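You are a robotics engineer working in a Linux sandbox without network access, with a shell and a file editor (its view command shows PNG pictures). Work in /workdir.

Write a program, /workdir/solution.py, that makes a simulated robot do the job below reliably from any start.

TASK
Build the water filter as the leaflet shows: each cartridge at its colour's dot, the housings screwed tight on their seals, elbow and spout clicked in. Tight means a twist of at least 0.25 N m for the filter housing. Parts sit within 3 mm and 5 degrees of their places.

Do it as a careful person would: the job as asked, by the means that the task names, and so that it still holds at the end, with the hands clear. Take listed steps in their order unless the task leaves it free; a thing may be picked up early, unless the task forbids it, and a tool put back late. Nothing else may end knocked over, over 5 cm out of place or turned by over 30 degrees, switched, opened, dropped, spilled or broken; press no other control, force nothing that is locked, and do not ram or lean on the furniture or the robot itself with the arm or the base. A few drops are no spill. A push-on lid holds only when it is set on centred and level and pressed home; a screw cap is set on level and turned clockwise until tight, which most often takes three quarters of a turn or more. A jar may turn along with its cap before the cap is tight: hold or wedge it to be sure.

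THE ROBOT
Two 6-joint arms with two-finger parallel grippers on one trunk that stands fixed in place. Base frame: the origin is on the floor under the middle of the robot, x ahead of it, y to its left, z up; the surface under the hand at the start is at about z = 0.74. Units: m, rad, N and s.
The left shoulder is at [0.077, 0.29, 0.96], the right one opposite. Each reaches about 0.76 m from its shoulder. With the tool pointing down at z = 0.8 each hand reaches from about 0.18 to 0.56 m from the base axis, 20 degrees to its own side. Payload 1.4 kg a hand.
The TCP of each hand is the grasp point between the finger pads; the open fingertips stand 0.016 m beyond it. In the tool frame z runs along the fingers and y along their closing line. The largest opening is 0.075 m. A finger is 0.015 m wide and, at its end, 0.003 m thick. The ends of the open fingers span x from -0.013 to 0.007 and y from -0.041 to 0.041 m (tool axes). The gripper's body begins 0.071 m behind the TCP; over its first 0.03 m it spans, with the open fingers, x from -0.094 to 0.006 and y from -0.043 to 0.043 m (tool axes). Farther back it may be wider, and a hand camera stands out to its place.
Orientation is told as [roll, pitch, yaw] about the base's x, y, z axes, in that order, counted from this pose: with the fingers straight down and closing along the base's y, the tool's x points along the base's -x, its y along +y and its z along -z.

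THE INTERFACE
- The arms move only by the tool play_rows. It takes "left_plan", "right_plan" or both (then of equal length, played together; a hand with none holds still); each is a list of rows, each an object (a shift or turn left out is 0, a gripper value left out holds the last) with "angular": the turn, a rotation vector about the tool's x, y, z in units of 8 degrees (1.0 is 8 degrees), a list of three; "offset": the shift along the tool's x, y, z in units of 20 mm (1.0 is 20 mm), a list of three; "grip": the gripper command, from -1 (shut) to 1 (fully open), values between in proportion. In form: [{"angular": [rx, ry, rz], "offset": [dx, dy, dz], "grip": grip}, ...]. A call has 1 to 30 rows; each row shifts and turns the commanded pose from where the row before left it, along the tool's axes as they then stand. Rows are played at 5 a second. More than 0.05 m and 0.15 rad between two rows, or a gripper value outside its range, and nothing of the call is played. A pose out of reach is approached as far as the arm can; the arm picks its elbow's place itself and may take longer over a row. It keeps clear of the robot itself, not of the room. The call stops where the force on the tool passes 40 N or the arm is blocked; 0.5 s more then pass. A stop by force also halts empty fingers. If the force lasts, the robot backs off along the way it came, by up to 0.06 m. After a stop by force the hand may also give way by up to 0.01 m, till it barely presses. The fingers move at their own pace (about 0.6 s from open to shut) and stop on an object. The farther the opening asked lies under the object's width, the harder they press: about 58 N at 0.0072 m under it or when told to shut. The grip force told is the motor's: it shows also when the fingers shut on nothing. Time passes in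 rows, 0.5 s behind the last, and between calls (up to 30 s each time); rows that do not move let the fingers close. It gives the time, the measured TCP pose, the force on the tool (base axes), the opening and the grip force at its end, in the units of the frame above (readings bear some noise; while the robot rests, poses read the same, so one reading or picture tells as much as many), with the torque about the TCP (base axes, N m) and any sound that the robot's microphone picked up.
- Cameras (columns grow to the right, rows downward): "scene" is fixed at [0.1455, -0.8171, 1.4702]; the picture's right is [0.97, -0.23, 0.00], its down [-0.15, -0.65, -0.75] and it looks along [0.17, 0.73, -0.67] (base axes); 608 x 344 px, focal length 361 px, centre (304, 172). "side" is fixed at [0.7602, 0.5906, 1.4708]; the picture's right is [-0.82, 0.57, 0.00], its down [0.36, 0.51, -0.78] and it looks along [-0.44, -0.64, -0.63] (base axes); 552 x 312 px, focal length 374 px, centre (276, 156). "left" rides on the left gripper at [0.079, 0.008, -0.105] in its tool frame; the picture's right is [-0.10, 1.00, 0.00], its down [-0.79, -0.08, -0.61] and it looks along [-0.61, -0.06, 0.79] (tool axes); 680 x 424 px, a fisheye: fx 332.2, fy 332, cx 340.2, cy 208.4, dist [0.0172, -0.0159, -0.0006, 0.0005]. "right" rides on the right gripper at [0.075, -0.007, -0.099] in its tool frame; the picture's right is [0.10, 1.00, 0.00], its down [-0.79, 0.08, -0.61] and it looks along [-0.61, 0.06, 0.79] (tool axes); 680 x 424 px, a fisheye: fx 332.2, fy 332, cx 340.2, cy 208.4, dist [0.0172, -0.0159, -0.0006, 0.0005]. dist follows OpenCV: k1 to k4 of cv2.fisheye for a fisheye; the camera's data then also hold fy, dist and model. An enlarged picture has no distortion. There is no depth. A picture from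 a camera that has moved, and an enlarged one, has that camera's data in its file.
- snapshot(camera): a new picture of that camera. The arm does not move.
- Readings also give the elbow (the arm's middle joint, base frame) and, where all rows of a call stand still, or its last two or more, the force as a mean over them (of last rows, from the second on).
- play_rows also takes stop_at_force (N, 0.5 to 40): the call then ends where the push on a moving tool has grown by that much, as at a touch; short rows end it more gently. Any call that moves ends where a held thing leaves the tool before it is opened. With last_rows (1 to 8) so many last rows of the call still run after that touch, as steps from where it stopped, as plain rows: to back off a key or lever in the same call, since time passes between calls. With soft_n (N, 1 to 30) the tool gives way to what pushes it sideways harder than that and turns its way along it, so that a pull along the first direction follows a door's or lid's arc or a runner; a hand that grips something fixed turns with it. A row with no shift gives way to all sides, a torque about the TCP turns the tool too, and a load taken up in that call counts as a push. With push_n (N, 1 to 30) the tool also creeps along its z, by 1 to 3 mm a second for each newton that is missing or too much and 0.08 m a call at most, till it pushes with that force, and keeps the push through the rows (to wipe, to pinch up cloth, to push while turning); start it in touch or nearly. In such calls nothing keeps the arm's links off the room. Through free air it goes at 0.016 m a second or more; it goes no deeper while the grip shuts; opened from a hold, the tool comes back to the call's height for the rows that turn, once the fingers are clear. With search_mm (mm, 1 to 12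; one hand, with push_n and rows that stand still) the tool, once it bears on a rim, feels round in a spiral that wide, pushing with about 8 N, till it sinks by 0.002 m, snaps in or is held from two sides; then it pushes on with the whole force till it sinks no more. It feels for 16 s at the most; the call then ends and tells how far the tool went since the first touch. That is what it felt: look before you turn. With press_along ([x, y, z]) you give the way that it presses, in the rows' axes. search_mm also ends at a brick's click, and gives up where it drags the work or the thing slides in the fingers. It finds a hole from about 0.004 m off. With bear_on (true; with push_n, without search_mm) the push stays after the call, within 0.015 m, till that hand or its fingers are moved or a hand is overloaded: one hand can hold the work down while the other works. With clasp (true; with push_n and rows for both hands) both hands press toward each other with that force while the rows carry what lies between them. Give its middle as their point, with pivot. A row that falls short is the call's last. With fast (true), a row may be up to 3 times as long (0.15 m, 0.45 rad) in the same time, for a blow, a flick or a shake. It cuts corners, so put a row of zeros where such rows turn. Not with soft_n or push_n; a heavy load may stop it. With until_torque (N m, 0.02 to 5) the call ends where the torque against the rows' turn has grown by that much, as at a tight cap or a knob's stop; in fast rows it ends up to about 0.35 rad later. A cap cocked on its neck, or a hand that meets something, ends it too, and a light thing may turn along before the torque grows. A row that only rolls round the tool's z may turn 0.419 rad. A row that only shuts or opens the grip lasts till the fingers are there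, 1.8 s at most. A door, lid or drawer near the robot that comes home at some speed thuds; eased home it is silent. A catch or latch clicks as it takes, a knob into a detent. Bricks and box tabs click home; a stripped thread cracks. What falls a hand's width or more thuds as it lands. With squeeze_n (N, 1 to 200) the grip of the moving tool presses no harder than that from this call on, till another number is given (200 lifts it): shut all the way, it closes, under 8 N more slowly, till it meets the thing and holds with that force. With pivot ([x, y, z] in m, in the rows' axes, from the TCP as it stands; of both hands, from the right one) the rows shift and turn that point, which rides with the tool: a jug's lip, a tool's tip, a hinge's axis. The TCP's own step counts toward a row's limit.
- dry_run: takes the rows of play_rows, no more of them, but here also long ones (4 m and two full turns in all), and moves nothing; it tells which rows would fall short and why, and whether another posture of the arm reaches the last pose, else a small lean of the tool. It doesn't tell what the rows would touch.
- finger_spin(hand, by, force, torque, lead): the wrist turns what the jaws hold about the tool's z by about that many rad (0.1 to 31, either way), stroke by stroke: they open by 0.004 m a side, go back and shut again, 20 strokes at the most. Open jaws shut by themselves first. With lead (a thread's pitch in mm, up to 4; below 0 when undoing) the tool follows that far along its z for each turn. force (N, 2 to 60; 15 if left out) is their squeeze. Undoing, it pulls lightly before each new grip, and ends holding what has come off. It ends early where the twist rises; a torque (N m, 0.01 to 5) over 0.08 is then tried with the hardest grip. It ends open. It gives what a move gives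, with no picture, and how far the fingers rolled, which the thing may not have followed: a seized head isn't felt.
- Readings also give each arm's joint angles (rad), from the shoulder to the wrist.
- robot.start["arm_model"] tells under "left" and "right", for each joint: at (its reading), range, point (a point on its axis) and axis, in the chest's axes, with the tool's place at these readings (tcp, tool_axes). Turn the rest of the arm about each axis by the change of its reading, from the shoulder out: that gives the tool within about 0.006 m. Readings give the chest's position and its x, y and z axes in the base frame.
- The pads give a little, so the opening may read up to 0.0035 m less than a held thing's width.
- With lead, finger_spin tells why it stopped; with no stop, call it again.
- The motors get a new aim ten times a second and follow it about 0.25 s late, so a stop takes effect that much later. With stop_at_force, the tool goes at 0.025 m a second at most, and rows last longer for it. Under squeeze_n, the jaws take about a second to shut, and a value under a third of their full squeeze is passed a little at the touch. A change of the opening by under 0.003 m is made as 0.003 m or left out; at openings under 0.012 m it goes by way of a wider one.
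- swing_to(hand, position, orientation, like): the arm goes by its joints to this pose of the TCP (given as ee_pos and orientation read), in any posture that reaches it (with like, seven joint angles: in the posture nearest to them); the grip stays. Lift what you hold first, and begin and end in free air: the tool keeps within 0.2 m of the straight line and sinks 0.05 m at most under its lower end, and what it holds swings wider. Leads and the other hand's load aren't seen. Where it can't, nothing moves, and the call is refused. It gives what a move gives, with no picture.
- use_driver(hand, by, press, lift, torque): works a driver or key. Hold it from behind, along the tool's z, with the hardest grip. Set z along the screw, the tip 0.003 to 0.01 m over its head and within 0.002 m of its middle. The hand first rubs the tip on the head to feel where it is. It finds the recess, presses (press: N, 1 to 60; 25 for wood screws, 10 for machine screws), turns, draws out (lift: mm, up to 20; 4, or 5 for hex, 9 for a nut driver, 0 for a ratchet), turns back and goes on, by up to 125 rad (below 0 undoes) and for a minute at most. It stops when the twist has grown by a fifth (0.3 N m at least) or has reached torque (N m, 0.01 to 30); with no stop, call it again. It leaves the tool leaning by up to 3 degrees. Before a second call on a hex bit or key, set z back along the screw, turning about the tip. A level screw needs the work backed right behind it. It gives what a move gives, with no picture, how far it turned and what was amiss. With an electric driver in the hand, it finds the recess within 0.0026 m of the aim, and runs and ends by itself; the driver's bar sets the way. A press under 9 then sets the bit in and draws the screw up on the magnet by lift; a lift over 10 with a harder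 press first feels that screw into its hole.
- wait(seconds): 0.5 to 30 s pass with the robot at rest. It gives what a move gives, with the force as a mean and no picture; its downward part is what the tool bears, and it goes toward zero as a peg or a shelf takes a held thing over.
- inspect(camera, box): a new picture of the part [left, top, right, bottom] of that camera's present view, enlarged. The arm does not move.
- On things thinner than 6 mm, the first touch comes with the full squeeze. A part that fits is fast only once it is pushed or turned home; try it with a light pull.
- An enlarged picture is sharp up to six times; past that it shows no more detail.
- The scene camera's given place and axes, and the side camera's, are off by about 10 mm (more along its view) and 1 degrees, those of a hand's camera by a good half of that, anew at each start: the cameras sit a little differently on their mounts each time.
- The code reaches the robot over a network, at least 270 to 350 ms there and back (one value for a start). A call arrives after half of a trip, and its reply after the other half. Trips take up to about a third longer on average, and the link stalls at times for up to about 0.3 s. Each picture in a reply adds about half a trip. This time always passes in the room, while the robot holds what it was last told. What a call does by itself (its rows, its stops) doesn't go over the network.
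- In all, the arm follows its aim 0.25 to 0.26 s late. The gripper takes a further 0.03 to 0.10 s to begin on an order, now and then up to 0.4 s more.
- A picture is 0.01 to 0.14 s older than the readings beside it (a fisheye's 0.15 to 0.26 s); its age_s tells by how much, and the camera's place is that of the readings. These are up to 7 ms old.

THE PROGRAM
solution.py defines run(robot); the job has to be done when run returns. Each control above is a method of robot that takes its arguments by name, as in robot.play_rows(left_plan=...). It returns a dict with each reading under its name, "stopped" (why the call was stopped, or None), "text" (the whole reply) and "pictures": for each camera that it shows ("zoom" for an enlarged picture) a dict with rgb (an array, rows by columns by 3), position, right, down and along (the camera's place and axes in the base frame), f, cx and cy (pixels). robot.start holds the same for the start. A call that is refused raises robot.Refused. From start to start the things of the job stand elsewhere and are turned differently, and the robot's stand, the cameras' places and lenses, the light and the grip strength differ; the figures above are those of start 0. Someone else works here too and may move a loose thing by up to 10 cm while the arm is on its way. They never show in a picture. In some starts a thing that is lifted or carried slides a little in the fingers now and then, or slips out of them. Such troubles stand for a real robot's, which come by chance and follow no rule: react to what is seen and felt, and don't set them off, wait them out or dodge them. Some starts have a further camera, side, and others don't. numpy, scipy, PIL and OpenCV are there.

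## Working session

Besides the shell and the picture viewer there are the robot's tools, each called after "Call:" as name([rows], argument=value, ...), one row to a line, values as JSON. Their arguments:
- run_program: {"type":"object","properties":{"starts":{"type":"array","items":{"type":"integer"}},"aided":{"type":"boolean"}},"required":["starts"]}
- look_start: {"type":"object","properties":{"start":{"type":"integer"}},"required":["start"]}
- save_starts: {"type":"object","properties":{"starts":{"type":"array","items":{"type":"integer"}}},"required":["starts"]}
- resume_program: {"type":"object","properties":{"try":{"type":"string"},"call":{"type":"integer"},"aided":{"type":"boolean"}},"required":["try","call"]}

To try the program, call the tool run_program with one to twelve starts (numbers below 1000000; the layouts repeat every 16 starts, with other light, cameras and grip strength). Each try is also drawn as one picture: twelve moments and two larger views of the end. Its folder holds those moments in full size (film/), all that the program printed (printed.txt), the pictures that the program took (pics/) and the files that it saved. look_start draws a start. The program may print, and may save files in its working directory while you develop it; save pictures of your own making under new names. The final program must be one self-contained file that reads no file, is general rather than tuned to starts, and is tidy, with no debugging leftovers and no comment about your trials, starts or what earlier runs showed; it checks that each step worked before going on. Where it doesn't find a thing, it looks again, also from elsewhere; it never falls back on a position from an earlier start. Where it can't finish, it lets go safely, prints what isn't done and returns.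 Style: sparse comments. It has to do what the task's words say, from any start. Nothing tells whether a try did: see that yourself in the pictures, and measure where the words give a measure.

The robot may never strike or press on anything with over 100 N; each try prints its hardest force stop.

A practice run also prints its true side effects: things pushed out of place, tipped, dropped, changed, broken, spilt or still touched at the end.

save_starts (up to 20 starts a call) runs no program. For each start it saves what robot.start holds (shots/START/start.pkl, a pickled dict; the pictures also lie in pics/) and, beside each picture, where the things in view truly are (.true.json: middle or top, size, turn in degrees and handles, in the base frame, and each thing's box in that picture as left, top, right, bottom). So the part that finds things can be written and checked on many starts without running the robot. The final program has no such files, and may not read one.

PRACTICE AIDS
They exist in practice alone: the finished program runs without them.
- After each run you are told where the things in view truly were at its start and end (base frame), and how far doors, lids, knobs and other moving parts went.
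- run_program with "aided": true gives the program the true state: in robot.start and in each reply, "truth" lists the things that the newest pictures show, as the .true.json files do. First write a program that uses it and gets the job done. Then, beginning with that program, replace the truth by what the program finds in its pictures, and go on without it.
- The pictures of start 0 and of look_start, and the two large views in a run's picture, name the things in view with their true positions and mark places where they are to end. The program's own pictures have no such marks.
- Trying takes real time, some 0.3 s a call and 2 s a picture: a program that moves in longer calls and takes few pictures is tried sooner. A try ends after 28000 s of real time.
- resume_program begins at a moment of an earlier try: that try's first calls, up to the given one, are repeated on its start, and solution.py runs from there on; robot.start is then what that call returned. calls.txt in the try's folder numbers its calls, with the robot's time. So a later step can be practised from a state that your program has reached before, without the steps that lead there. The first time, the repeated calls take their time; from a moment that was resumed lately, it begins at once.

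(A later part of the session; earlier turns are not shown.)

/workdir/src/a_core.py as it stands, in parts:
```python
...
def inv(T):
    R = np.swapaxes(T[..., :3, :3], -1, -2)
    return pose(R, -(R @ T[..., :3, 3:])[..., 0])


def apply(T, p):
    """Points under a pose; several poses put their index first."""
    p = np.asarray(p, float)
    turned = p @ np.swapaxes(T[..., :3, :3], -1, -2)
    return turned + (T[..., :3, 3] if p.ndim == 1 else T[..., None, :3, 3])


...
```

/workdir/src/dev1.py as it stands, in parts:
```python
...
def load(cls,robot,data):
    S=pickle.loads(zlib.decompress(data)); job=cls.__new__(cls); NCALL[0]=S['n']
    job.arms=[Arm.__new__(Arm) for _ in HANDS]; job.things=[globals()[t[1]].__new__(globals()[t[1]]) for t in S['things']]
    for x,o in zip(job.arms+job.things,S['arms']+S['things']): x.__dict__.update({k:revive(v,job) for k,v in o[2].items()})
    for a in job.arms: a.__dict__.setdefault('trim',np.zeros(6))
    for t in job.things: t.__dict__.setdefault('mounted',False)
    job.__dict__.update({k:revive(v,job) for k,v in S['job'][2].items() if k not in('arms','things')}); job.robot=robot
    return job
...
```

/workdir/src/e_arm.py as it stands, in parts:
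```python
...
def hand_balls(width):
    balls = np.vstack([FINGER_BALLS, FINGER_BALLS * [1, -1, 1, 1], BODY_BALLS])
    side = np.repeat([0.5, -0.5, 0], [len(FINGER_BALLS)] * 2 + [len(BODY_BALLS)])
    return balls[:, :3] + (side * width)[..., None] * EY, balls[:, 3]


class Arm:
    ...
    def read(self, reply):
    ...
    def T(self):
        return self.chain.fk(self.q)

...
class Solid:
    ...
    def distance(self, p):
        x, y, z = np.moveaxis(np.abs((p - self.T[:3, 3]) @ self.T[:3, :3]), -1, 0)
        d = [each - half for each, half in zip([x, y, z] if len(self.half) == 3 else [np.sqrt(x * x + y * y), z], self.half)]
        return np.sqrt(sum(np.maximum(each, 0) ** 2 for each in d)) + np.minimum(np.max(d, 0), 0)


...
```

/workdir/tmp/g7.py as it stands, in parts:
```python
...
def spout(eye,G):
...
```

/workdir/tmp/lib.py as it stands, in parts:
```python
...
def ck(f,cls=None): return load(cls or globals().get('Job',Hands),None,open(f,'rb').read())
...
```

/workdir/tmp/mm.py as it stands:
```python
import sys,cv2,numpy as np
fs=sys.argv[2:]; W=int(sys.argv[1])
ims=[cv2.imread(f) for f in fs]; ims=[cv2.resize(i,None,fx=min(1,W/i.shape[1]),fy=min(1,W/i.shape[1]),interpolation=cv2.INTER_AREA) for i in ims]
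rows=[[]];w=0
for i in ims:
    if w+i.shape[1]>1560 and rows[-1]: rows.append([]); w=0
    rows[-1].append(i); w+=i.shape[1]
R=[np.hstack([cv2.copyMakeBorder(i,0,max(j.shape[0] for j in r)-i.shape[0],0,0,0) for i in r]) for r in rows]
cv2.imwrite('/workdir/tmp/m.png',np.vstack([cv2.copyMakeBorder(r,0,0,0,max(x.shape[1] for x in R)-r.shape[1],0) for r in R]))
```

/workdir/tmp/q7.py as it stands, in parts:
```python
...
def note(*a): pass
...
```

View /workdir/runs/048_start54/film.png

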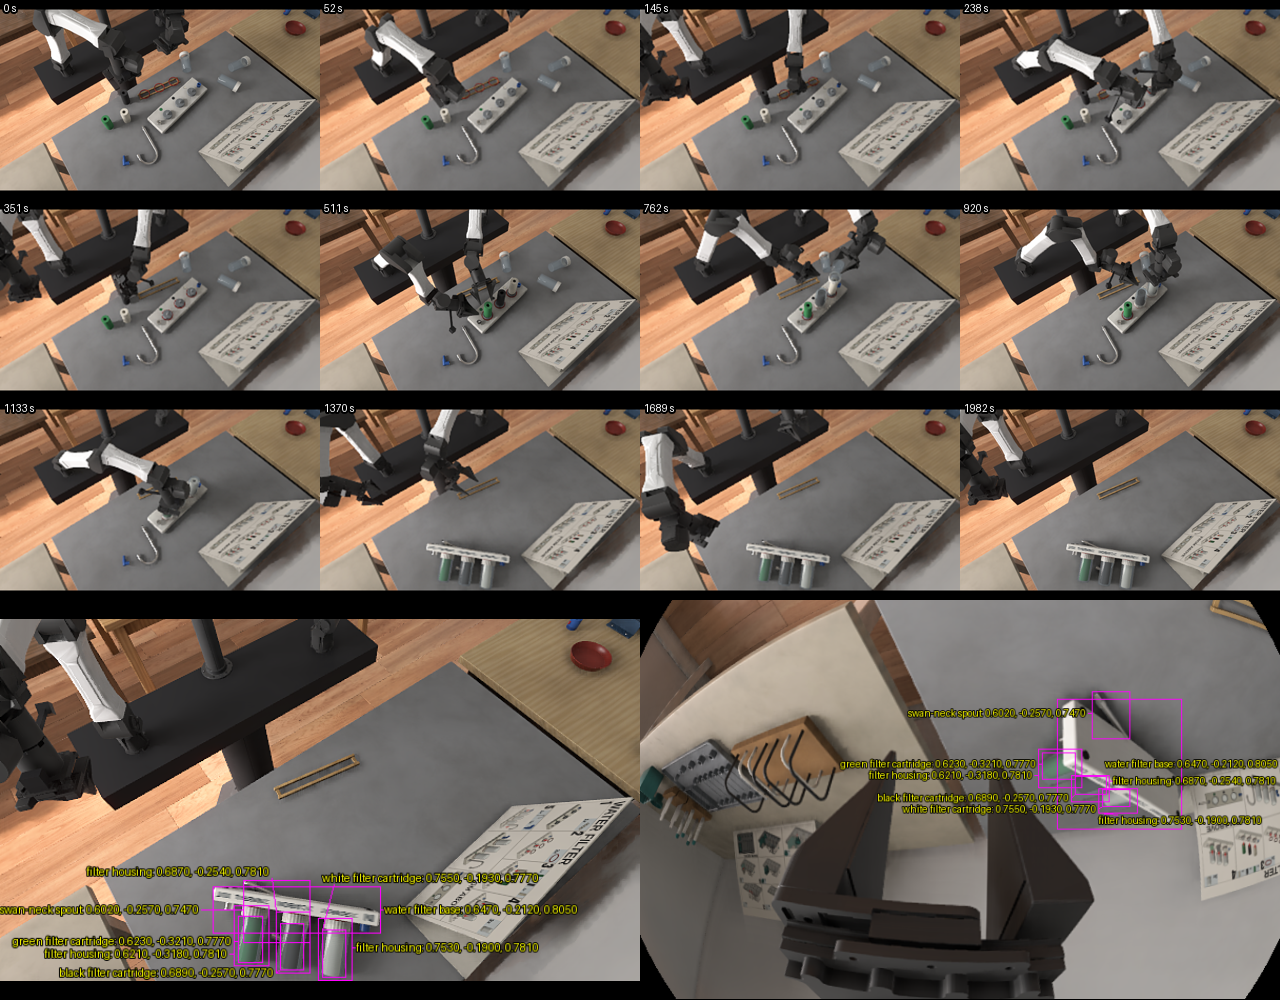

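```bash
cd /workdir && cat > tmp/n.sh <<'E'
#!/bin/sh
# n.sh run from to [width]
grep -vE "\] (base|sink)" runs/$1/note.txt | awk -F'[][]' -v a=$2 -v b=$3 '$2>=a && $2<=b' | sed -E 's/ +/ /g; s/([0-9]\.[0-9]{2})[0-9]+/\1/g' | cut -c1-${4:-170}
E
chmod +x tmp/n.sh; for s in 48 50 51 52 53 56 58 63; do echo "== $s"; grep -E "\] (strength|snap|left |SOUND.*snap|TROUBLE plug|on base (spout|elbow)|DONE (elbow|spout))" runs/048_start$s/note.txt | sed -E 's/ +/ /g; s/([0-9]\.[0-9]{1})[0-9]+/\1/g' | awk '/snap [0-9]/{last=$0; next} {if(last)print last; last=""; print}' | awk -F'[][]' '$2>550' | grep -v SOUND | cut -c1-130; done
```

```text
== 48
[587] left -0.5
[718] left -0.7
[886] left 2.0
[886] strength 15.4 17.7
[889] snap 10.0 [ 0. 0. -1.] [-0.8 0.2 0.1 -3.2 11.3 2.7] [ 5.4 2.1 11.9]
[890] snap 12.0 [ 0. 0. -1.] [-0.4 0.5 -1.1 9.3 8.6 2.2] [ 3.2 3.2 13.8]
[896] on base elbow [0.7] 95 [ -152.0 8.0 30.5 0.1 0.1 -3110.0]
[897] DONE elbow [('blue inlet elb', [-160.2, 7.1, 54.0], -93.0, [0.0, 0.0, 0.0])]
[933] left 0.1
[933] strength 9.6 13.5
[940] snap 13.5 [ 0.2 0.1 -1. ] [-5.0 7.6 -3.0 7.8 7.1 -5.1] [-1.4 -0.2 8.2]
[946] on base spout [0.6] 226 [151.8 8.2 30.6 -3.5 -1.2 2.6]
[946] TROUBLE plug_in Trouble('the spout did not snap in') 
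[955] strength 14.6 20.6
[962] snap 18.0 [ 0.2 0. -1. ] [-2.0 0.8 -5.4 2.8 -0.0 -8.6 ] [-6.7 -1.7 18.1]
[963] snap 20.0 [ 0.3 0. -1. ] [-1.4 1.8 -6.6 8.0 0.8 -9.6] [-7.8 -0.2 17.3]
[967] on base spout [0.6] 124 [151.9 8.0 28.3 -3.7 7.3 -14.0]
[968] DONE spout [('swan-neck spou', [194.0, 7.9, 125.0], -95.0, [0.0, 0.0, 0.1])]
== 50
[559] left 0.7
[642] TROUBLE plug_in Lost('the elbow slipped out of the fingers') 
[707] left 1.0
[707] strength 22.6 34
[709] snap 8 [ 0. 0. -1.] [ 1.5 -1.0 1.1 1.2 -5.2 -0.9] [ 0.2 -0.9 8.8]
[710] snap 10 [ 0. 0. -1.] [ 1.2 -1.0 -0.1 -4.1 -5.7 -2.0] [-0.2 0.7 13.3]
[716] on base elbow [0.7] 105 [ -151.9 8.0 30.5 1.4 -2.5 -3133.1]
[717] DONE elbow [('blue inlet elb', [-160.0, 7.0, 54.0], -90.0, [0.0, 0.0, 0.0])]
[755] left 1.5
[755] strength 8.0 10.4
[761] snap 10.5 [ 0.1 -0.2 -1. ] [ 9.4 5.0 0.5 9.1 -6.6 -15.5] [-7.1 8.4 9.4]
[767] on base spout [0.7] 206 [151.8 7.8 30.4 7.7 0.8 -32.8]
[767] TROUBLE plug_in Trouble('the spout did not snap in') 
[780] strength 25.4 34
[783] snap 10 [ 0. 0. -1.] [-1.7 1.2 -2.3 -1.7 3.9 -6.2] [-4.3 -2. 11.4]
[784] snap 12 [ 0. 0. -1.] [-1.9 1.2 -3.7 -0.1 0.1 -3.9] [-2. 0.8 15.2]
[787] TROUBLE plug_in Trouble('no free way for the left arm') 
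[799] strength 25.2 34
[802] TROUBLE plug_in Trouble('no free way for the left arm') 
[814] strength 25.1 34
[817] TROUBLE plug_in Trouble('no free way for the left arm') 
[830] strength 25.2 34
[833] on base spout [0.7] 76 [152.0 7.9 30.2 3.0 2.5 45.1]
[834] DONE spout [('swan-neck spou', [191.4, 21.7, 125.0], -69.0, [0.0, 0.0, 0.1])]
== 51
[592] left 1.5
[592] strength 14.7 21.0
[596] snap 12.0 [ 0. 0. -1.] [ 3.8 0.3 -0.0 0.3 1.0 1.3] [-0.5 1.4 13.2]
[597] snap 14.0 [ 0. 0. -1.] [ 3.8 0.6 -1.1 2.4 -1.2 4.6] [ 0.9 -2.6 16.7]
[603] on base elbow [0.5] 95 [ -152.0 7.9 30.3 13.4 8.1 -3101.5]
[604] DONE elbow [('blue inlet elb', [-159.8, 7.8, 54.0], 61.0, [0.0, 0.0, 0.0])]
[647] left 2.2
[647] strength 15.9 18.0
[657] snap 18.1 [ 0.2 -0.1 -1. ] [-3.4 -1.6 -0.2 -4.9 13.9 4.3] [-11.6 -0.5 19.9]
[663] on base spout [0.7] 214 [151.9 8.1 30.3 1.7 1.3 -22.5]
[663] TROUBLE plug_in Trouble('the spout did not snap in') 
[676] strength 22.7 30.0
[684] snap 20.0 [ 0. 0. -1.] [-1.0 0.4 -1.9 4.3 5.1 -5.2] [-4.2 3.6 19. ]
[685] snap 22.0 [ 0. 0. -1.] [-0.9 1.6 -3.3 3.0 3.5 -5.1] [-3.9 4.4 17.6]
[689] TROUBLE plug_in Trouble('no free way for the right arm') 
[702] TROUBLE plug_in Lost('the spout is not where it was') 
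[738] TROUBLE plug_in Lost('the spout is not where it was') 
[773] TROUBLE plug_in Lost('the spout is not where it was') 
[808] TROUBLE plug_in Lost('the spout is not where it was') 
[839] strength 15.8 18.2
[844] on base spout [0.5] 234 [152.0 7.9 30.2 6.6 2.3 -1.1]
[845] DONE spout [('swan-neck spou', [194.1, 7.0, 125.0], 58.0, [0.0, 0.0, 0.1])]
== 52
[572] left 1.1
[572] strength 25.3 34
[575] snap 10 [ 0. 0. -1.] [ 0.1 -0.1 -0.2 -0.3 -4.1 -1.7] [ 3. -0.4 13.3]
[576] snap 12 [ 0. 0. -1.] [ 0.2 -0.0 -1.5 0.8 -3.7 -0.9] [ 1.9 -1. 14.4]
[583] on base elbow [0.5] 107 [-152.0 8.0 30.5 2.2 -7.6 3120.9]
[584] DONE elbow [('blue inlet elb', [-159.9, 6.8, 54.0], -89.0, [0.0, 0.0, 0.0])]
[634] left 1.7
[634] strength 8.9 11.9
[638] snap 12.0 [ 0.2 -0.1 -1. ] [ 3.2 2.5 0.4 2.8 -3.3 -8.2] [-6.2 6.2 11. ]
[639] snap 12.0 [ 0.2 -0.1 -1. ] [ 5.4 2.7 -0.4 -1.2 -13.2 -9.7] [-4.9 6.5 12.4]
[646] on base spout [0.7] 196 [152.1 8.1 30.5 -6.6 7.7 4.3]
[647] DONE spout [('swan-neck spou', [194.2, 9.6, 125.0], -88.0, [0.0, 0.0, 0.1])]
== 53
[684] left -0.4
[812] left 0.1
[812] strength 12.7 15.7
[816] snap 12.0 [ 0. 0. -1.] [ 0.8 -0.7 -2.4 -2.3 2.2 -1.9] [ 1.4 0.4 15.2]
[817] snap 14.0 [ 0.1 -0.1 -1. ] [ 0.7 -0.8 -3.8 -2.5 1.2 -2.3 ] [-8.8 2.1 18.3]
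[823] on base elbow [0.7] 98 [ -152.0 7.9 30.4 -1.0 -3.8 -3140.1]
[824] DONE elbow [('blue inlet elb', [-160.5, 7.7, 54.0], -104.0, [0.0, 0.0, 0.0])]
[848] TROUBLE plug_in Lost('the spout is not where it was') 
[882] left 1.5
[882] strength 8.4 10.6
[888] snap 10.7 [ 0.2 -0.1 -1. ] [ 3.7 4.3 0.4 -0.3 -1.5 -5.9] [-11.9 10.5 10.2]
[894] on base spout [0.7] 207 [151.8 7.9 30.7 -4.7 -2.9 -2.8]
[894] TROUBLE plug_in Trouble('the spout did not snap in') 
[904] strength 14.9 22.7
[911] snap 18.0 [ 0.2 0. -1. ] [-1.3 2.1 -2.1 10.4 1.8 -7.5] [-3.9 2.2 21.3]
[912] snap 20.0 [ 0.2 0. -1. ] [-1.1 2.1 -2.8 5.2 -2.2 -7.7] [-9.3 -1.1 21.5]
[916] TROUBLE plug_in Trouble('no free way for the left arm') 
[929] strength 14.1 16.7
[935] on base spout [0.5] 229 [151.8 7.9 31.1 1.6 -13.5 7.1]
[936] DONE spout [('swan-neck spou', [193.4, 8.3, 125.0], -105.0, [0.0, 0.0, 0.1])]
== 56
[640] TROUBLE plug_in Lost('the elbow is not where it was') 
[707] left 1.0
[707] strength 21.7 34
[709] snap 8 [ 0. 0. -1.] [-1.6 0.7 0.7 0.7 1.4 0.2] [ 3.5 1. 11.4]
[710] snap 10 [ 0. 0. -1.] [-1.3 1.0 -0.4 1.2 -1.2 0.2] [ 0. -0.4 12.5]
[716] on base elbow [0.6] 101 [-152.1 8.0 30.5 7.6 -4.0 3134.8]
[717] DONE elbow [('blue inlet elb', [-159.3, 9.0, 53.0], -74.0, [0.0, 0.0, 0.0])]
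[768] left 1.1
[768] strength 7.8 10.1
[774] snap 10.2 [ 0.2 -0.1 -1. ] [ 6.0 4.0 0.8 8.4 3.1 -7.7] [-7.9 6.3 9.3]
[781] on base spout [0.7] 193 [152.0 7.7 32.5 5.3 6.8 19.7]
[781] TROUBLE plug_in Trouble('the spout did not snap in') 
[795] strength 14.6 19.1
[802] snap 18.0 [ 0.3 0. -1. ] [ 1.0 4.2 -5.1 9.4 -6.8 -6.9] [-11.8 -5.3 14.5]
[802] TROUBLE plug_in Trouble('a pose is out of reach of the right arm') 
[816] strength 14.2 18.7
[823] snap 18.0 [ 0.3 0. -1. ] [ 0.4 4.6 -2.8 10.3 -5.7 -6.3 ] [-7.6 -2.7 16.8]
[824] snap 18.7 [ 0.3 0. -1. ] [ 3.6 5.2 -4.3 7.5 -18.3 -9.3] [-1.7 6.8 15.7]
[828] TROUBLE plug_in Lost('the base is not where it was') 
[858] strength 14.3 18.6
[861] TROUBLE plug_in Lost('the base is not where it was') 
[892] strength 14.4 18.8
[895] TROUBLE plug_in Lost('the base is not where it was') 
[928] strength 14.5 18.8
[931] TROUBLE plug_in Lost('the base is not where it was') 
[961] strength 14.3 18.6
[964] TROUBLE plug_in Lost('the base is not where it was') 
== 58
[661] left 1.4
[831] left 1.1
[831] strength 11.2 16.0
[836] snap 14.0 [ 0.1 0.1 -1. ] [-1.6 0.7 -0.4 -0.3 2.0 1.6] [-6.5 -3.8 14.3]
[837] snap 16.0 [ 0.2 0.1 -1. ] [-2.0 1.1 -1.2 1.6 0.7 1.5] [-7.3 -4.5 17.4]
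[843] on base elbow [0.7] 95 [ -152.0 8.0 30.4 5.5 10.4 -3135.7]
[844] DONE elbow [('blue inlet elb', [-160.6, 9.1, 54.0], 104.0, [0.0, 0.0, 0.0])]
[883] left 1.3
[883] strength 11.1 17.1
[889] snap 16.0 [ 0.2 -0.1 -1. ] [-3.4 -1.1 0.1 -2.8 0.6 3.6] [-9.8 4.9 16.1]
[890] snap 17.2 [ 0.2 -0.1 -1. ] [-4.8 0.5 -1.7 -1.7 4.3 9.8] [-2.3 -0.4 15.3]
[896] on base spout [0.5] 164 [151.8 8.0 29.4 -18.0 -8.7 6.9]
[897] DONE spout [('swan-neck spou', [193.3, 6.4, 125.0], 104.0, [0.0, 0.0, 0.1])]
== 63
[583] TROUBLE plug_in Stopped('the left arm was stopped in row 15 (left hand): the force on the tool passed its limit at 40 N (the
[605] left 1.9
[605] strength 17.7 34
[609] snap 12 [ 0. 0. -1.] [ 1.2 -0.9 0.8 -1.2 -3.8 2.0] [ 1.3 0.5 15. ]
[610] snap 14 [ 0. 0. -1.] [ 1.8 -0.6 -0.2 -1.8 -3.8 1.5] [ 1.2 -2.2 16.9]
[616] on base elbow [0.7] 101 [ -151.9 7.9 30.4 3.5 -1.6 -3130.6]
[617] DONE elbow [('blue inlet elb', [-160.1, 7.8, 54.0], -83.0, [0.0, 0.0, 0.0])]
[620] TROUBLE plug_in Lost('the spout is not where it was') 
[685] left 1.5
[685] strength 12.2 15.0
[690] snap 14.0 [ 0.1 -0.1 -1. ] [ 0.5 0.6 -1.1 2.1 1.0 3.6] [-0.8 0.8 12.2]
[691] snap 15.1 [ 0.1 -0.2 -1. ] [ 2.1 0.1 -2.1 1.0 -4.0 -6.0] [-11.1 11.1 14.6]
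[697] on base spout [0.6] 184 [152.0 7.8 30.3 9.7 -1.6 3.0 ]
[698] DONE spout [('swan-neck spou', [194.0, 8.8, 125.0], -84.0, [0.0, 0.0, 0.1])]
```

```bash
cd /workdir && ls runs/048_start56/f8* runs/048_start51/f[67]* runs/048_start50/f8* | tr '\n' ' '; python tmp/mm.py 1000 runs/048_start56/f828_lostbase.jpg runs/048_start50/f833_onbase.jpg; grep -E "\] base" runs/048_start56/note.txt | tail -8 | cut -c1-150; tmp/n.sh 048_start51 686 740
```

```text
runs/048_start50/f807_aim.jpg runs/048_start50/f822_aim.jpg runs/048_start50/f833_onbase.jpg runs/048_start51/f603_onbase.jpg runs/048_start51/f616_gauge.jpg runs/048_start51/f618_gauge.jpg runs/048_start51/f622_gauge.jpg runs/048_start51/f629_gauge.jpg runs/048_start51/f637_gauge.jpg runs/048_start51/f663_onbase.jpg runs/048_start51/f668_aim.jpg runs/048_start51/f693_aim.jpg runs/048_start51/f729_aim.jpg runs/048_start51/f765_aim.jpg runs/048_start56/f809_aim.jpg runs/048_start56/f828_lostbase.jpg runs/048_start56/f851_aim.jpg runs/048_start56/f861_lostbase.jpg runs/048_start56/f884_aim.jpg runs/048_start56/f895_lostbase.jpg [749] base 0.84 138 [ 0.5984  0.2478  0.1385  0.      0.      0.      0.      0.      0.     -0.0324 -0.5221  1.6029 -0.7898 -0.7948  0.1559 -0.2264  
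[756] base 0.84 166 [ 0.9645 -1.3815  1.178   0.      0.      0.      0.      0.      0.      0.1103  0.5393  0.2282 -0.247  -1.224  -0.0386  0.5676  
[781] base 0.86 114 [ 0.4883  0.4307  0.8778  0.      0.      0.      0.      0.      0.     -0.3519  0.2232  0.726   0.1553  1.0829 -0.0612]
[828] base 0.0 0 [0. 0. 0. 0. 0. 0. 0. 0. 0.]
[861] base 0.0 0 [0. 0. 0. 0. 0. 0. 0. 0. 0.]
[895] base 0.0 0 [0. 0. 0. 0. 0. 0. 0. 0. 0.]
[931] base 0.0 0 [0. 0. 0. 0. 0. 0. 0. 0. 0.]
[964] base 0.0 0 [0. 0. 0. 0. 0. 0. 0. 0. 0.]
[689] TROUBLE plug_in Trouble('no free way for the right arm') 
[693] aim 0.63 68 [0.56 0.96 0.54 4.83 0.62 0.48 ]
[700] seize [-0.16 0.85 -4.49 -3.76 -2.52 -3.98] 0.01 0.01
[702] TROUBLE plug_in Lost('the spout is not where it was') 
[724] look over spout 0.57 [-0.05 -0.35 0.00 -0.01 -0.00 -2.72]
[729] aim 0.61 91 [ 0.43 0.27 0.08 1.42 -1.32 1.46]
[736] seize [-1.06 1.94 -2.72 -5.75 -3.47 -1.23] 0.01 0.01
[738] TROUBLE plug_in Lost('the spout is not where it was') 
```

View /workdir/tmp/m.png

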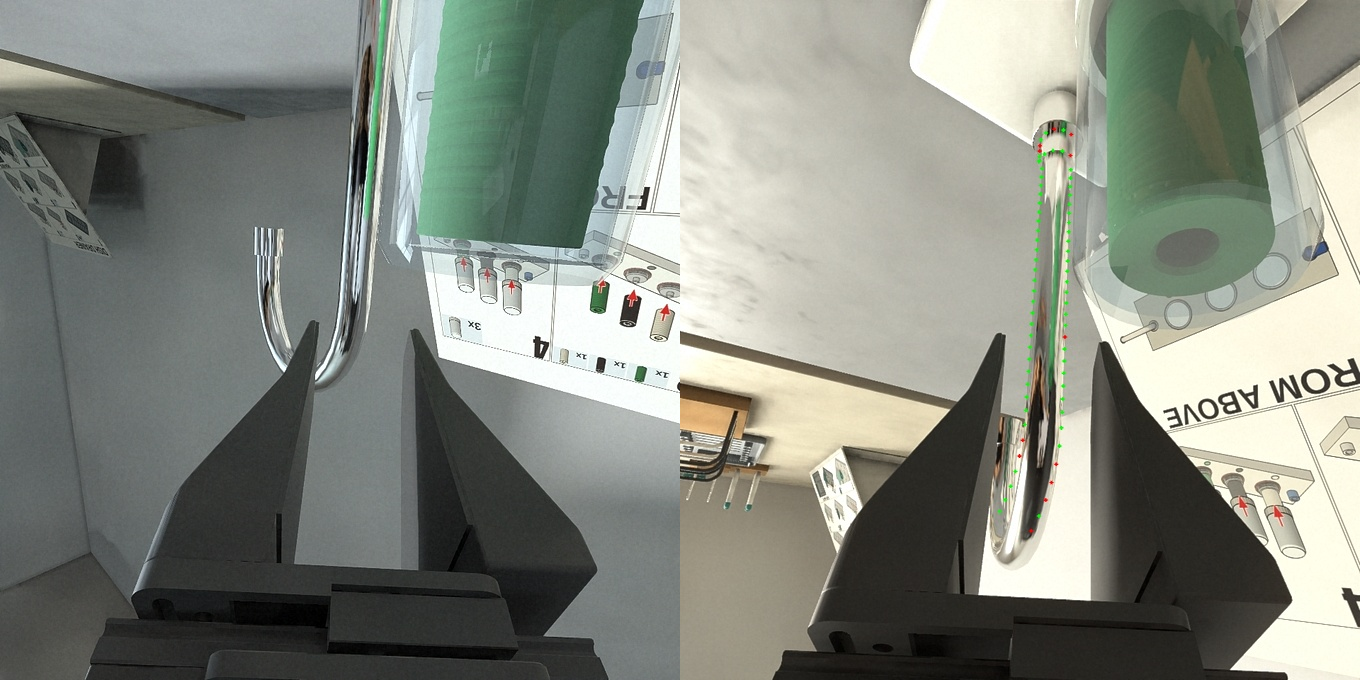

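```bash
cd /workdir && cat > tmp/tr.py <<'E'
import pickle,sys,numpy as np
run,name,a,b=sys.argv[1],sys.argv[2],int(sys.argv[3]),int(sys.argv[4])
last=None
for l in pickle.load(open('runs/'+run+'/log.pkl','rb')):
    if a<=l['n']<=b and l['name'] in('inspect','snapshot'):
        t=[(np.round(np.array(x['centre'])*1e3).astype(int).tolist(),x.get('yaw')) for x in l['r'].get('truth') or [] if name in x['name']]
        if t and t!=last: print(l['n'],l['k'].get('camera'),t); last=t
E
python tmp/tr.py 048_start50 spout 750 840; tmp/n.sh 048_start50 767 835 130; sed -n '768,800p' runs/048_start50/calls.txt | tr '\n' ';'
```

```text
750 right [([496, -208, 890], -90.0)]
765 left [([497, -210, 866], -92.0)]
792 right [([513, -207, 865], -69.0)]
802 right [([514, -207, 865], -69.0)]
[767] on base spout [0.7] 206 [151.83 7.87 30.43 7.77 0.80 -32.87]
[767] TROUBLE plug_in Trouble('the spout did not snap in') 
[771] aim 0.82 85 [ 0.76 -0.13 0.37 0.48 -2.15 2.08]
[779] seize [ 0.87 -0.18 0.93 3.14 0.22 0.71] 0.01 0.01
[780] strength 25.44 34
[781] snap 6 [ 0. 0. -1.] [-1.17 1.64 -1.14 0.46 3.38 -8.76] [-4.9 -1. 6.7]
[782] snap 8 [ 0. 0. -1.] [-0.96 1.82 -1.38 0.77 4.13 -9.27 ] [ 1.6 2.3 11.6]
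[783] snap 10 [ 0. 0. -1.] [-1.74 1.27 -2.33 -1.73 3.94 -6.27] [-4.3 -2. 11.4]
[784] SOUND heard: snap ['stopped', 'text', 'time_s', 'chest position', 'chest axes', 'heard', 'truth', 'pictures']
[784] snap 12 [ 0. 0. -1.] [-1.94 1.28 -3.76 -0.14 0.16 -3.94] [-2. 0.8 15.2]
[787] TROUBLE plug_in Trouble('no free way for the left arm') 
[792] aim 0.67 95 [ 0.45 -0.36 0.70 3.39 -6.70 -1.60]
[798] seize [ 0.67 -0.33 -0.32 2.51 -1.54 -0.61] 0.01 0.01
[799] strength 25.27 34
[802] TROUBLE plug_in Trouble('no free way for the left arm') 
[807] aim 0.59 97 [ 0.20 -0.23 0.27 2.78 -6.11 -0.68]
[813] seize [-0.16 0.53 -1.19 -2.37 -0.16 0.67] 0.01 0.01
[814] strength 25.19 34
[817] TROUBLE plug_in Trouble('no free way for the left arm') 
[822] aim 0.69 99 [ 0.52 -0.21 0.59 3.11 -5.84 -0.09 ]
[829] seize [-0.18 0.75 0.52 -2.45 -2.83 -6.26] 0.01 0.01
[830] strength 25.28 34
[833] on base spout [0.76] 76 [152.00 7.98 30.27 3.05 2.55 45.11]
[834] DONE spout [('swan-neck spou', [191.4, 21.7, 125.0], -69.0, [0.09, 0.01, 0.18])]
[834] CHECKPOINT
768 1624.9 s play_rows;769 1631.8 s play_rows;770 1638.4 s play_rows;771 1638.7 s inspect;772 1640.2 s play_rows;773 1641.8 s play_rows;774 1643.4 s play_rows;775 1645.4 s play_rows;776 1647.0 s play_rows;777 1648.7 s play_rows;778 1650.3 s play_rows;779 1652.7 s play_rows;780 1654.2 s play_rows;781 1655.4 s play_rows;782 1656.6 s play_rows;783 1657.8 s play_rows;784 1659.1 s play_rows;785 1660.3 s play_rows;786 1661.5 s play_rows;787 1663.3 s play_rows;788 1674.8 s play_rows;789 1676.4 s play_rows;790 1677.8 s play_rows;791 1679.0 s play_rows;792 1679.3 s inspect;793 1680.6 s play_rows;794 1682.4 s play_rows;795 1684.0 s play_rows;796 1685.7 s play_rows;797 1687.3 s play_rows;798 1689.3 s play_rows;799 1690.3 s play_rows;800 1691.5 s play_rows;
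```

```bash
cd /workdir && cat > tmp/t.py <<'E'
exec(open('/workdir/tmp/lib.py').read())
run='runs/048_start50'
c=ck(run+'/ck0834.pkl'); seat=c.base.T@c.spout.seat; c.spout.T=seat
for l in pickle.load(open(run+'/log.pkl','rb')):
    if 762<=l['n']<=793 and 'T' in l:
        a=getattr(c,l['arm']); a.read(l['r']); T=l['T']
        h,r=hand_balls(a.width); P=apply(inv(seat)@T,h)
        d=np.array([s.distance(P)-r for s in c.spout.solids]); i,j=np.unravel_index(d.argmin(),d.shape)
        X=inv(seat)@T
        print(l['n'],l['arm'],list(l['k'].values())[0],round(a.width*1e3),'gap',round(d.min()*1e3,1),i,j,(X[:3,3]*1e3).round(1),'z',X[:3,2].round(2),'y',X[:3,1].round(2),a.force, l['r'].get('heard',''))
E
python tmp/t.py
```

```text
762 left 4 11 gap -4.9 0 2 [ -0.1  -3.5 133.1] z [ 0.82  0.46 -0.33] y [-0.49  0.87  0.  ] [0.9 1.  0.8] 
764 left 5 28 gap 17.9 5 1 [-31.  -20.2 146.4] z [ 0.83  0.46 -0.32] y [-0.48  0.88  0.  ] [ 5.  -4.9 -1.4] 
766 right 9 28 gap 32.2 10 0 [103.4 -56.5 159.7] z [-0.73  0.43 -0.52] y [0.4  0.9  0.18] [ 2.7 -2.6 -1.8] 
769 left 30 28 gap 627.1 5 38 [-599.  -235.1  286.6] z [-0.11  0.28 -0.95] y [-0.92 -0.39 -0.01] [4.4 1.3 2.6] 
770 right 24 28 gap 11.7 5 4 [-23.4 -13.7 144.6] z [ 0.44  0.24 -0.86] y [-0.47  0.88  0.  ] [0.5 0.4 1.5] 
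772 right 2 28 gap 8.3 5 7 [-19.8 -11.6 131.3] z [ 0.44  0.24 -0.86] y [-0.48  0.88  0.  ] [5.7 3.2 0.6] 
773 right 4 28 gap 7.5 5 28 [-18.1  -9.4 137.3] z [ 0.44  0.26 -0.86] y [-0.47  0.88  0.02] [-0.5  0.4  2.2] 
774 right 4 28 gap 7.8 5 28 [-17.7  -9.6 136.6] z [ 0.44  0.25 -0.86] y [-0.47  0.88  0.02] [-1.4  0.7  1.1] 
775 right 5 28 gap 3.6 0 3 [ -3.8  -5.2 107.8] z [ 0.44  0.24 -0.86] y [-0.47  0.88  0.  ] [-0.2  1.9  3.3] 
776 right 4 28 gap 3.7 7 37 [ -4.3  -4.6 108.7] z [ 0.45  0.24 -0.86] y [-0.47  0.88  0.01] [-0.3 -0.4  2. ] 
777 right 4 28 gap 1.1 7 37 [ -5.8  -2.8 111.3] z [ 0.44  0.25 -0.86] y [-0.47  0.88  0.01] [-1.8  0.1  3.9] 
778 right 4 28 gap 3.2 7 37 [ -5.4  -3.9 108.1] z [ 0.44  0.24 -0.86] y [-0.47  0.88  0.01] [-0.1  1.   1.5] 
781 right 2 11 gap -6.1 6 37 [ -6.3  -1.9 106.2] z [ 0.43  0.25 -0.87] y [-0.49  0.87  0.  ] [-4.9 -1.   6.7] 
782 right 2 11 gap -5.9 6 37 [ -6.   -1.8 106. ] z [ 0.43  0.25 -0.87] y [-0.49  0.87  0.  ] [ 1.6  2.3 11.6] 
783 right 2 11 gap -6.0 7 40 [ -6.8  -2.1 105. ] z [ 0.43  0.25 -0.87] y [-0.49  0.87  0.  ] [-4.3 -2.  11.4] 
784 right 2 11 gap -6.5 7 40 [ -7.4  -2.3 103.6] z [ 0.43  0.25 -0.87] y [-0.5   0.87 -0.  ] [-2.   0.8 15.2] snap
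785 right 2 11 gap -6.5 7 40 [ -6.9  -2.1 103.4] z [ 0.44  0.25 -0.86] y [-0.5   0.87 -0.  ] [-5.  -2.3 -1.1] 
787 right 5 28 gap 8.3 5 28 [-23.6 -11.1 131.9] z [ 0.44  0.24 -0.87] y [-0.5   0.87 -0.01] [-2.6 -3.1 -3. ] 
789 right 4 43 gap 32.5 5 25 [-41.3 -19.2 169.3] z [ 0.44  0.25 -0.86] y [-0.5   0.87 -0.  ] [-4.7 -3.2 -2. ] 
791 right 2 28 gap 11.6 5 28 [-24.6 -14.  137.8] z [ 0.44  0.24 -0.87] y [-0.5   0.87 -0.01] [4.6 4.  0.1] 
793 right 1 28 gap 7.3 0 4 [-17.5 -10.9 133.6] z [ 0.43  0.26 -0.87] y [-0.5   0.87  0.01] [9.5 7.1 1.8] 
```

```bash
cd /workdir && grep -n "FINGER" src/b_cam.py src/c_edge.py src/d_shapes.py src/g_cal.py | head; grep -n -A3 "^FINGER" src/[b-d]*.py; tmp/n.sh 048_start63 556 606 150; sed -n '574,586p' runs/048_start63/calls.txt | tr '\n' ';'; echo; tmp/n.sh 048_start50 618 676 150; sed -n '634,643p' runs/048_start50/calls.txt | tr '\n' ';'; python tmp/tr.py 048_start50 elbow 600 680;  python tmp/tr.py 048_start63 spout 20 680;
```

```text
src/d_shapes.py:12:FINGER = np.array([[0.0154, 0.0022, -0.005], [0.011, 0.0033, -0.0087], [0.003, 0.0047, -0.0173],
src/d_shapes.py:15:FINGER_FRONT = 0.006
src/d_shapes.py:21:    at = lambda z, col: np.interp(-z, -FINGER[:, 0], FINGER[:, col])
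src/d_shapes.py:23:        front = np.stack([0 * z + FINGER_FRONT, s * (width / 2 + at(z, 1)), z], 1)
src/d_shapes.py:27:        o.add([[0.005, s * (width / 2 + t), FINGER[0, 0]] for t in np.linspace(0.0006, 0.0016, 4)], EY, EZ, DARK)
src/d_shapes.py:46:        for pair in zip(FINGER[:-1], FINGER[1:]):
src/d_shapes.py:48:                            for x in (FINGER_FRONT, far) for y in (0, t)])
src/d_shapes.py:12:FINGER = np.array([[0.0154, 0.0022, -0.005], [0.011, 0.0033, -0.0087], [0.003, 0.0047, -0.0173],
src/d_shapes.py-13-                   [-0.005, 0.0061, -0.024], [-0.013, 0.0077, -0.0302], [-0.027, 0.0136, -0.0412],
src/d_shapes.py-14-                   [-0.042, 0.0199, -0.06], [-0.056, 0.026, -0.097], [-0.071, 0.027, -0.097]])
src/d_shapes.py:15:FINGER_FRONT = 0.006
src/d_shapes.py-16-
src/d_shapes.py-17-
src/d_shapes.py-18-def finger_outline(eye, width):
[556] DONE housing [('filter housing', [-0.2, 8.1, 92.0], 160.0, [0.05, 0.05, 0.11]), ('filter housing', [-91.6, 8.6, 92.0], 58.0, [0.05, 0.05, 0.11])
[556] CHECKPOINT
[559] pick elbow right 0.97 [-0.01 -0.86 0. ]
[562] seize [-0.29 -0.14 -0.29 -1.68 0.49 -4.35] 0.03 0.03
[564] gauge elbow 0.95 46 [ 0.42 -0.10 -1.15 -0.46 -11.14 2.48] [ 0. 0. 0. -0. -0. -0. 0. -0. -0.]
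[564] hand over elbow right
[567] gauge elbow 0.76 46 [-0.09 -0.04 0.12 -0.06 -0.87 2.17 ] [ 0. 0. 0. 0. -0. -0. 0. -0. -0.]
[571] gauge elbow 0.81 85 [ 0.06 -0.09 -0.08 -2.94 10.24 3.59] [ 0. 0. 0. 0.50 1.19 -0.75 -0.91 0.08 -1.03]
[577] seize [ -4.41 -1.76 -0.18 1.92 -12.06 4.76] 0.01 0.01
[580] gauge first 0.13 48
[580] gauge elbow 0.33 49 [ 7.14 0.15 -0.02 24.28 -46.16 17.85] [ 0. 0. 0. -0. -0. -0. -0. -0. -0.]
[583] STOPPED stopped in row 15 (left hand): the force on the tool passed its limit at 40 N (the readings are from after the stop); the commanded pose
[583] TROUBLE plug_in Stopped('the left arm was stopped in row 15 (left hand): the force on the tool passed its limit at 40 N (the readings are from a
[591] gauge first 0.25 90
[591] gauge elbow 0.8 97 [ -7.71 0.22 16.34 38.62 105.02 -20.25] [-0.72 -0.60 -2.15 0.10 -0.09 -0.01 2.30 -2.70 3.29]
[595] gauge elbow 0.7 90 [-0.01 0.08 -0.10 -1.53 -2.98 -0.85] [-0.02 0.26 0.84 -0.03 -0.23 0.47 1.56 -3.66 -0.41 ]
[605] left 1.9
[605] strength 17.70 34
[606] snap 6 [ 0. 0. -1.] [ 0.14 -0.49 1.23 0.44 -2.13 0.27] [-4.5 3.3 6.7]
574 1189.7 s play_rows;575 1191.4 s play_rows;576 1193.2 s play_rows;577 1194.6 s play_rows;578 1195.8 s play_rows;579 1197.7 s play_rows;580 1198.0 s inspect;581 1200.8 s play_rows;582 1206.6 s play_rows;583 1210.6 s play_rows;584 1211.7 s play_rows;585 1212.9 s play_rows;586 1214.1 s play_rows;
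[618] DONE housing [('filter housing', [92.0, 8.0, 92.0], 144.0, [0.05, 0.05, 0.11]), ('filter housing', [0.0, 8.0, 92.0], -177.0, [0.05, 0.05, 0.11])
[618] CHECKPOINT
[621] pick elbow right 0.89 [-0.21 -0.07 0. ]
[624] seize [-0.02 -0.57 -1.01 -2.51 -0.83 4.98] 0.03 0.03
[626] gauge elbow 0.93 48 [ 0.55 -0.41 0.32 -8.77 -6.40 -6.65 ] [ 0. 0. 0. -0. 0. -0. -0. -0. -0.]
[626] hand over elbow right
[629] gauge elbow 0.88 48 [ 0.02 0.06 -0.09 -0.03 -5.24 -0.26] [ 0. 0. 0. -0. 0. 0. -0. -0. 0.]
[633] gauge elbow 0.82 92 [ 0.09 -0.12 -0.31 -4.92 15.83 1.78] [ 0. 0. 0. 0.76 0.48 0.18 -0.89 -0.00 -0.01]
[641] seize [-0.49 -0.30 -0.47 0.43 -1.15 2.15] 0.01 0.01
[642] STOPPED stopped in row 1 (left hand): the held thing left the tool; the commanded pose is now the measured one
[642] SOUND heard: thud, thud ['stopped', 'text', 'time_s', 'chest position', 'chest axes', 'heard', 'truth', 'pictures']
[642] TROUBLE plug_in Lost('the elbow slipped out of the fingers') 
[662] look over elbow 0.02 [ -0.54 0. -0.23 0. -16.03 -0. ]
[662] look over spout 0.53 [-2.52 0.01 -1.12 0. 5.61 0.05]
[662] look over wooden rest 0.41 [0.00 1.13 0. 0. 0. 0.22]
[665] pick elbow right 0.83 [-0.57 0.45 0. ]
[670] seize [ 0.21 0.07 -0.15 -3.25 0.27 -3.08] 0.03 0.03
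[672] gauge elbow 0.88 50 [ -0.20 0.20 -1.23 0.89 -12.60 1.39] [ 0. 0. 0. 0. 0. 0. -0. -0. 0.]
[672] hand over elbow right
[676] gauge elbow 0.78 50 [-0.11 -0.01 0.18 -0.56 0.71 -0.96] [ 0. 0. 0. -0. -0. -0. -0. -0. -0.]
634 1358.0 s play_rows;635 1359.6 s play_rows;636 1361.2 s play_rows;637 1363.0 s play_rows;638 1364.7 s play_rows;639 1366.3 s play_rows;640 1367.9 s play_rows;641 1369.9 s play_rows;642 1371.5 s play_rows;643 1375.3 s wait;615 right [([444, -380, 748], -62.0)]
626 right [([446, -382, 778], -62.0)]
629 right [([424, 81, 959], -21.0)]
633 left [([424, 82, 959], -21.0)]
647 left [([275, 135, 748], -111.0)]
672 right [([274, 135, 773], -111.0)]
676 right [([473, -85, 1002], 16.0)]
679 right [([473, -86, 1002], 16.0)]
20 right [([561, -361, 747], -93.0)]
620 right [([615, -438, 747], -92.0)]
650 right [([605, -437, 763], -92.0)]
652 right [([516, 75, 1072], -25.0)]
655 right [([516, 75, 1073], -24.0)]
665 left [([516, 76, 1075], -24.0)]
670 left [([432, -273, 892], -84.0)]
674 right [([431, -273, 892], -84.0)]
```

```bash
cd /workdir && python tmp/mm.py 1300 runs/048_start63/f571_gauge.jpg runs/048_start63/f580_gauge.jpg; cp tmp/m.png tmp/m1.png; python tmp/mm.py 1300 runs/048_start50/f633_gauge.jpg runs/048_start63/f591_gauge.jpg; python - <<'E'
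import cv2,numpy as np
a=cv2.imread('/workdir/tmp/m1.png');b=cv2.imread('/workdir/tmp/m.png');print(a.shape,b.shape)
ims=[cv2.imread('/workdir/runs/'+f) for f in('048_start63/f571_gauge.jpg','048_start63/f580_gauge.jpg','048_start50/f633_gauge.jpg')]
m=np.hstack(ims); m=cv2.resize(m,None,fx=.55,fy=.55,interpolation=cv2.INTER_AREA); cv2.imwrite('/workdir/tmp/m.png',m)
E
python tmp/tr.py 048_start63 elbow 560 600
```

```text
(1330, 1300, 3) (1300, 1300, 3)
564 right [([489, -461, 776], -86.0)]
567 right [([511, 76, 1009], -17.0)]
580 left [([519, 62, 998], -19.0)]
588 left [([392, 65, 812], -83.0)]
593 left [([389, 77, 817], -83.0)]
```

View /workdir/tmp/m.png

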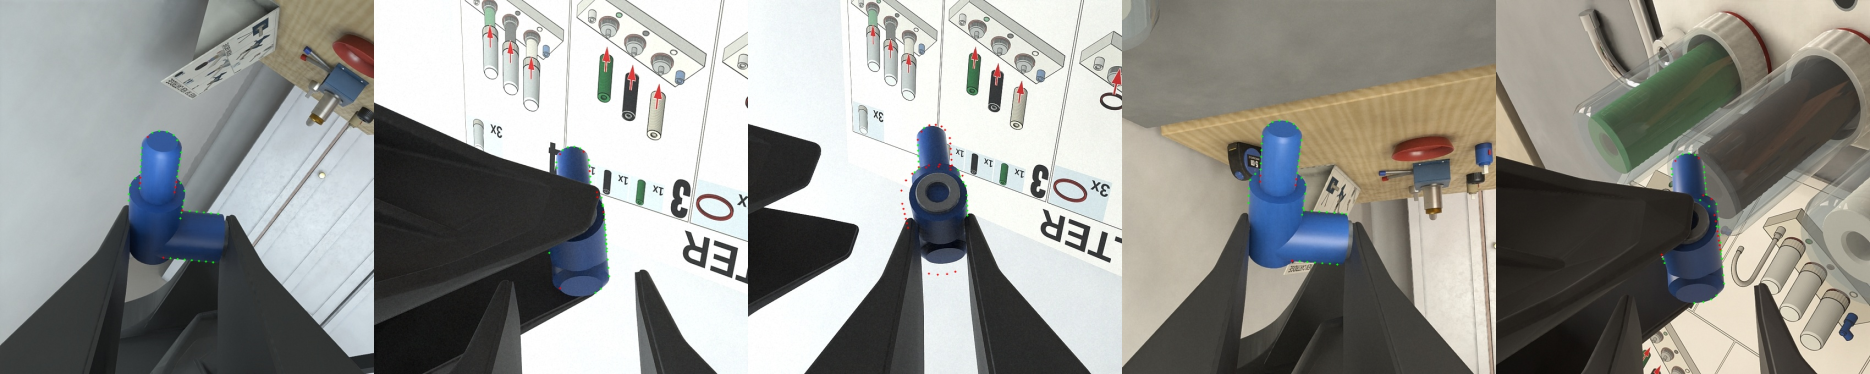

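```bash
cd /workdir && tmp/n.sh 048_start48 74 290 140 | grep -v "look over"; echo; tmp/n.sh 048_start49 30 92 160| grep -v "look over"; ls runs/048_start49/f*
```

```text
[76] pick seal left 0.95 [-1.92 1.17 0. ]
[81] seize [-0.41 0.20 -2.14 7.16 -2.94 -0.78] 0.00 0.00
[83] gauge seal 0.68 53 [ -2.47 -0.21 -4.01 10.60 -45.63 -2.75] [ 0. 0. 0. 0. 0. 0. -0. 0. 0.]
[89] gauge first 0.57 115
[89] gauge seal 0.57 115 [-0.90 0.56 -0.82 6.63 30.55 0.18] [-0.00 -0.74 -0.27 0.24 0.15 -0.58 0.86 -3.01 -0.92]
[95] lasso [22.26 -0.07 53.40]
[96] lasso [24.15 -0.45 52.97]
[101] on base seal [0.53, 0.3] 79 [ -0.28 7.62 35.69 139.69 -209.18 9.49 ]
[101] poke left -0.12 [[24.0, 21.0], [24.0, 16.0], [24.0, 13.0], [26.0, 10.0], [26.0, 10.0]] [ 0.36 -0.21 -0.90]
[110] poked [-1.14 0.27 -0.40]
[114] on base seal [0.61, 0.33] 87 [-0.81 8.66 29.39 -4.33 4.25 -0.02 ]
[115] DONE seal [('red seal', [62.6, -335.5, 11.0], -86.0, [0.05, 0.05, 0.00]), ('red seal', [151.8, -322.2, 11.0], -86.0, [0.05, 0.05, 0.00
[115] CHECKPOINT
[115] choose [[3.5, 3.5], [3.5, 3.5]]
[118] pick seal right 0.96 [-1.39 1.08 0. ]
[124] seize [-0.48 0.01 0.45 5.41 1.76 3.48 ] 0.00 0.00
[126] gauge seal 0.91 55 [ -0.76 -0.74 -2.37 -8.59 -13.94 -0.89] [ 0. 0. 0. 0. 0. 0. -0. 0. 0.]
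[126] hand over seal right
[129] gauge seal 0.84 55 [-0.11 0.00 0.34 -5.25 -0.79 -1.47] [ 0. 0. 0. 0. 0. 0. -0. -0. -0.]
[133] gauge seal 0.61 121 [-0.28 0.15 0.27 5.96 17.92 1.97] [ 0. 0. 0. 1.11 0.19 0.3 0.29 1.11 -0.18]
[138] seize [ 0.24 0.48 0.36 -4.45 0.08 1.55] 0.00 0.00
[141] gauge first 0.5 60
[141] gauge seal 0.58 60 [ 1.78 -0.30 -1.16 16.69 -18.55 -13.43] [0. 0. 0. 0. 0. 0. 0. 0. 0.]
[141] hand over seal left
[144] gauge first 0.55 60
[144] gauge seal 0.55 60 [ 0.13 0.06 0.01 -0.97 0.89 1.07] [ 0. 0. 0. -0. 0. -0. -0. -0. -0.]
[148] gauge seal 0.61 69 [-0.08 -0.11 0.16 -0.98 -0.02 1.08] [ 0. 0. 0. 0.34 -0.22 0.07 -0.03 -0.13 0.03]
[155] seize [-0.42 -0.05 -0.22 2.06 0.06 -0.93] 0.00 0.00
[158] gauge seal 0.82 55 [ -0.23 -0.60 -2.00 -7.12 -26.21 -1.33] [ 0. 0. 0. -0. 0. -0. -0. -0. -0.]
[158] hand over seal right
[161] gauge seal 0.76 54 [ 0.14 -0.42 -0.13 -5.51 2.97 -2.07 ] [ 0. 0. 0. 0. 0. 0. 0. 0. -0.]
[165] gauge seal 0.73 123 [-0.27 0.03 0.30 -0.76 21.87 0.03] [ 0. 0. 0. 0.80 1.94 0.42 0.17 0.57 -0.61]
[172] seize [ 0.17 -0.26 0.28 -1.92 -1.97 -1.31] 0.00 0.00
[175] gauge first 0.19 62
[175] gauge seal 0.41 63 [ 3.43 0.04 -1.07 36.47 -68.24 -30.25] [0. 0. 0. 0. 0. 0. 0. 0. 0.]
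[175] TROUBLE fit_seal Trouble('no way was found to pass the seal to the other hand') 
[175] TROUBLE fit_seal Trouble('no way was found to pass the seal to the other hand') 
[175] TROUBLE fit_seal Trouble('no way was found to pass the seal to the other hand') 
[206] pick seal left 0.33 [3.71 1.60 0. ]
[206] TROUBLE fit_seal Lost('the seal is not where it was') 
[231] pick seal left 0.56 [0.14 1.56 0. ]
[237] seize [-3.05 1.71 -2.53 -7.03 -6.30 3.93] 0.0 0.00
[238] TROUBLE fit_seal Lost('the seal slipped out of the fingers') 
[262] pick seal left 0.99 [ 0.01 -2.05 0. ]
[266] seize [ 0.19 0.16 -2.27 -1.33 -3.66 -2.13] 0.00 0.00
[268] gauge seal 0.79 61 [ 1.63 -0.09 -1.82 -8.95 -14.88 -2.39 ] [ 0. 0. 0. -0. -0. 0. -0. -0. 0.]
[273] gauge seal 0.67 133 [ -1.06 0.44 1.32 7.79 -18.91 1.75] [-0.20 -0.23 -1.50 -0.01 -0.29 -0.07 -0.61 -1.26 -0.06]
[278] lasso [22.03 -0.84 53.86]
[279] lasso [25.64 0.15 48.94]
[284] on base seal [0.61, 0.25] 85 [-91.80 8.94 29.70 3.67 -8.50 0.01]
[285] DONE seal [('red seal', [63.6, -335.4, 11.0], -86.0, [0.05, 0.05, 0.00]), ('red seal', [-91.9, 9.6, 32.0], 75.0, [0.05, 0.05, 0.00]), 
[285] CHECKPOINT
[285] choose [[3.5]]
[288] pick seal right 0.95 [-2.14 0.61 0. ]

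[43] CHECKPOINT
[43] choose [[0.8, 0.8, 0.8], [3.5, 3.5, 3.5], [1.0, 1.0, 1.0]]
[46] pick seal left 0.97 [-0.14 0.49 0. ]
[52] seize [ 0.25 -0.09 0.90 3.35 0.41 2.20] 0.00 0.00
[54] gauge seal 0.68 53 [ -1.91 0.22 -3.12 8.01 -30.96 -1.84] [ 0. 0. 0. 0. -0. 0. 0. 0. -0.]
[57] gauge seal 0.67 54 [ 0.47 0.84 -1.24 2.63 21.07 0.62] [ 0.04 -0.12 0.44 -0.04 -0.07 0.45 -0.29 -1.68 -0.28]
[62] lasso [21.33 0.48 56.67]
[63] lasso [24.90 0.51 56.95]
[66] on base seal [0.07, 0.22] 40 [ -3.61 5.59 38.31 335.82 219.84 8.59]
[66] TROUBLE fit_seal Lost('the seal is not where it was') 
[90] missing ['seal']
runs/048_start49/f054_gauge.jpg
runs/048_start49/f057_gauge.jpg
runs/048_start49/f066_onbase.jpg
runs/048_start49/film.png

runs/048_start49/film:
00_0s.png
01_20s.png
02_45s.png
03_85s.png
04_107s.png
05_164s.png
06_195s.png
07_248s.png
08_297s.png
09_355s.png
10_446s.png
11_516s.png
```

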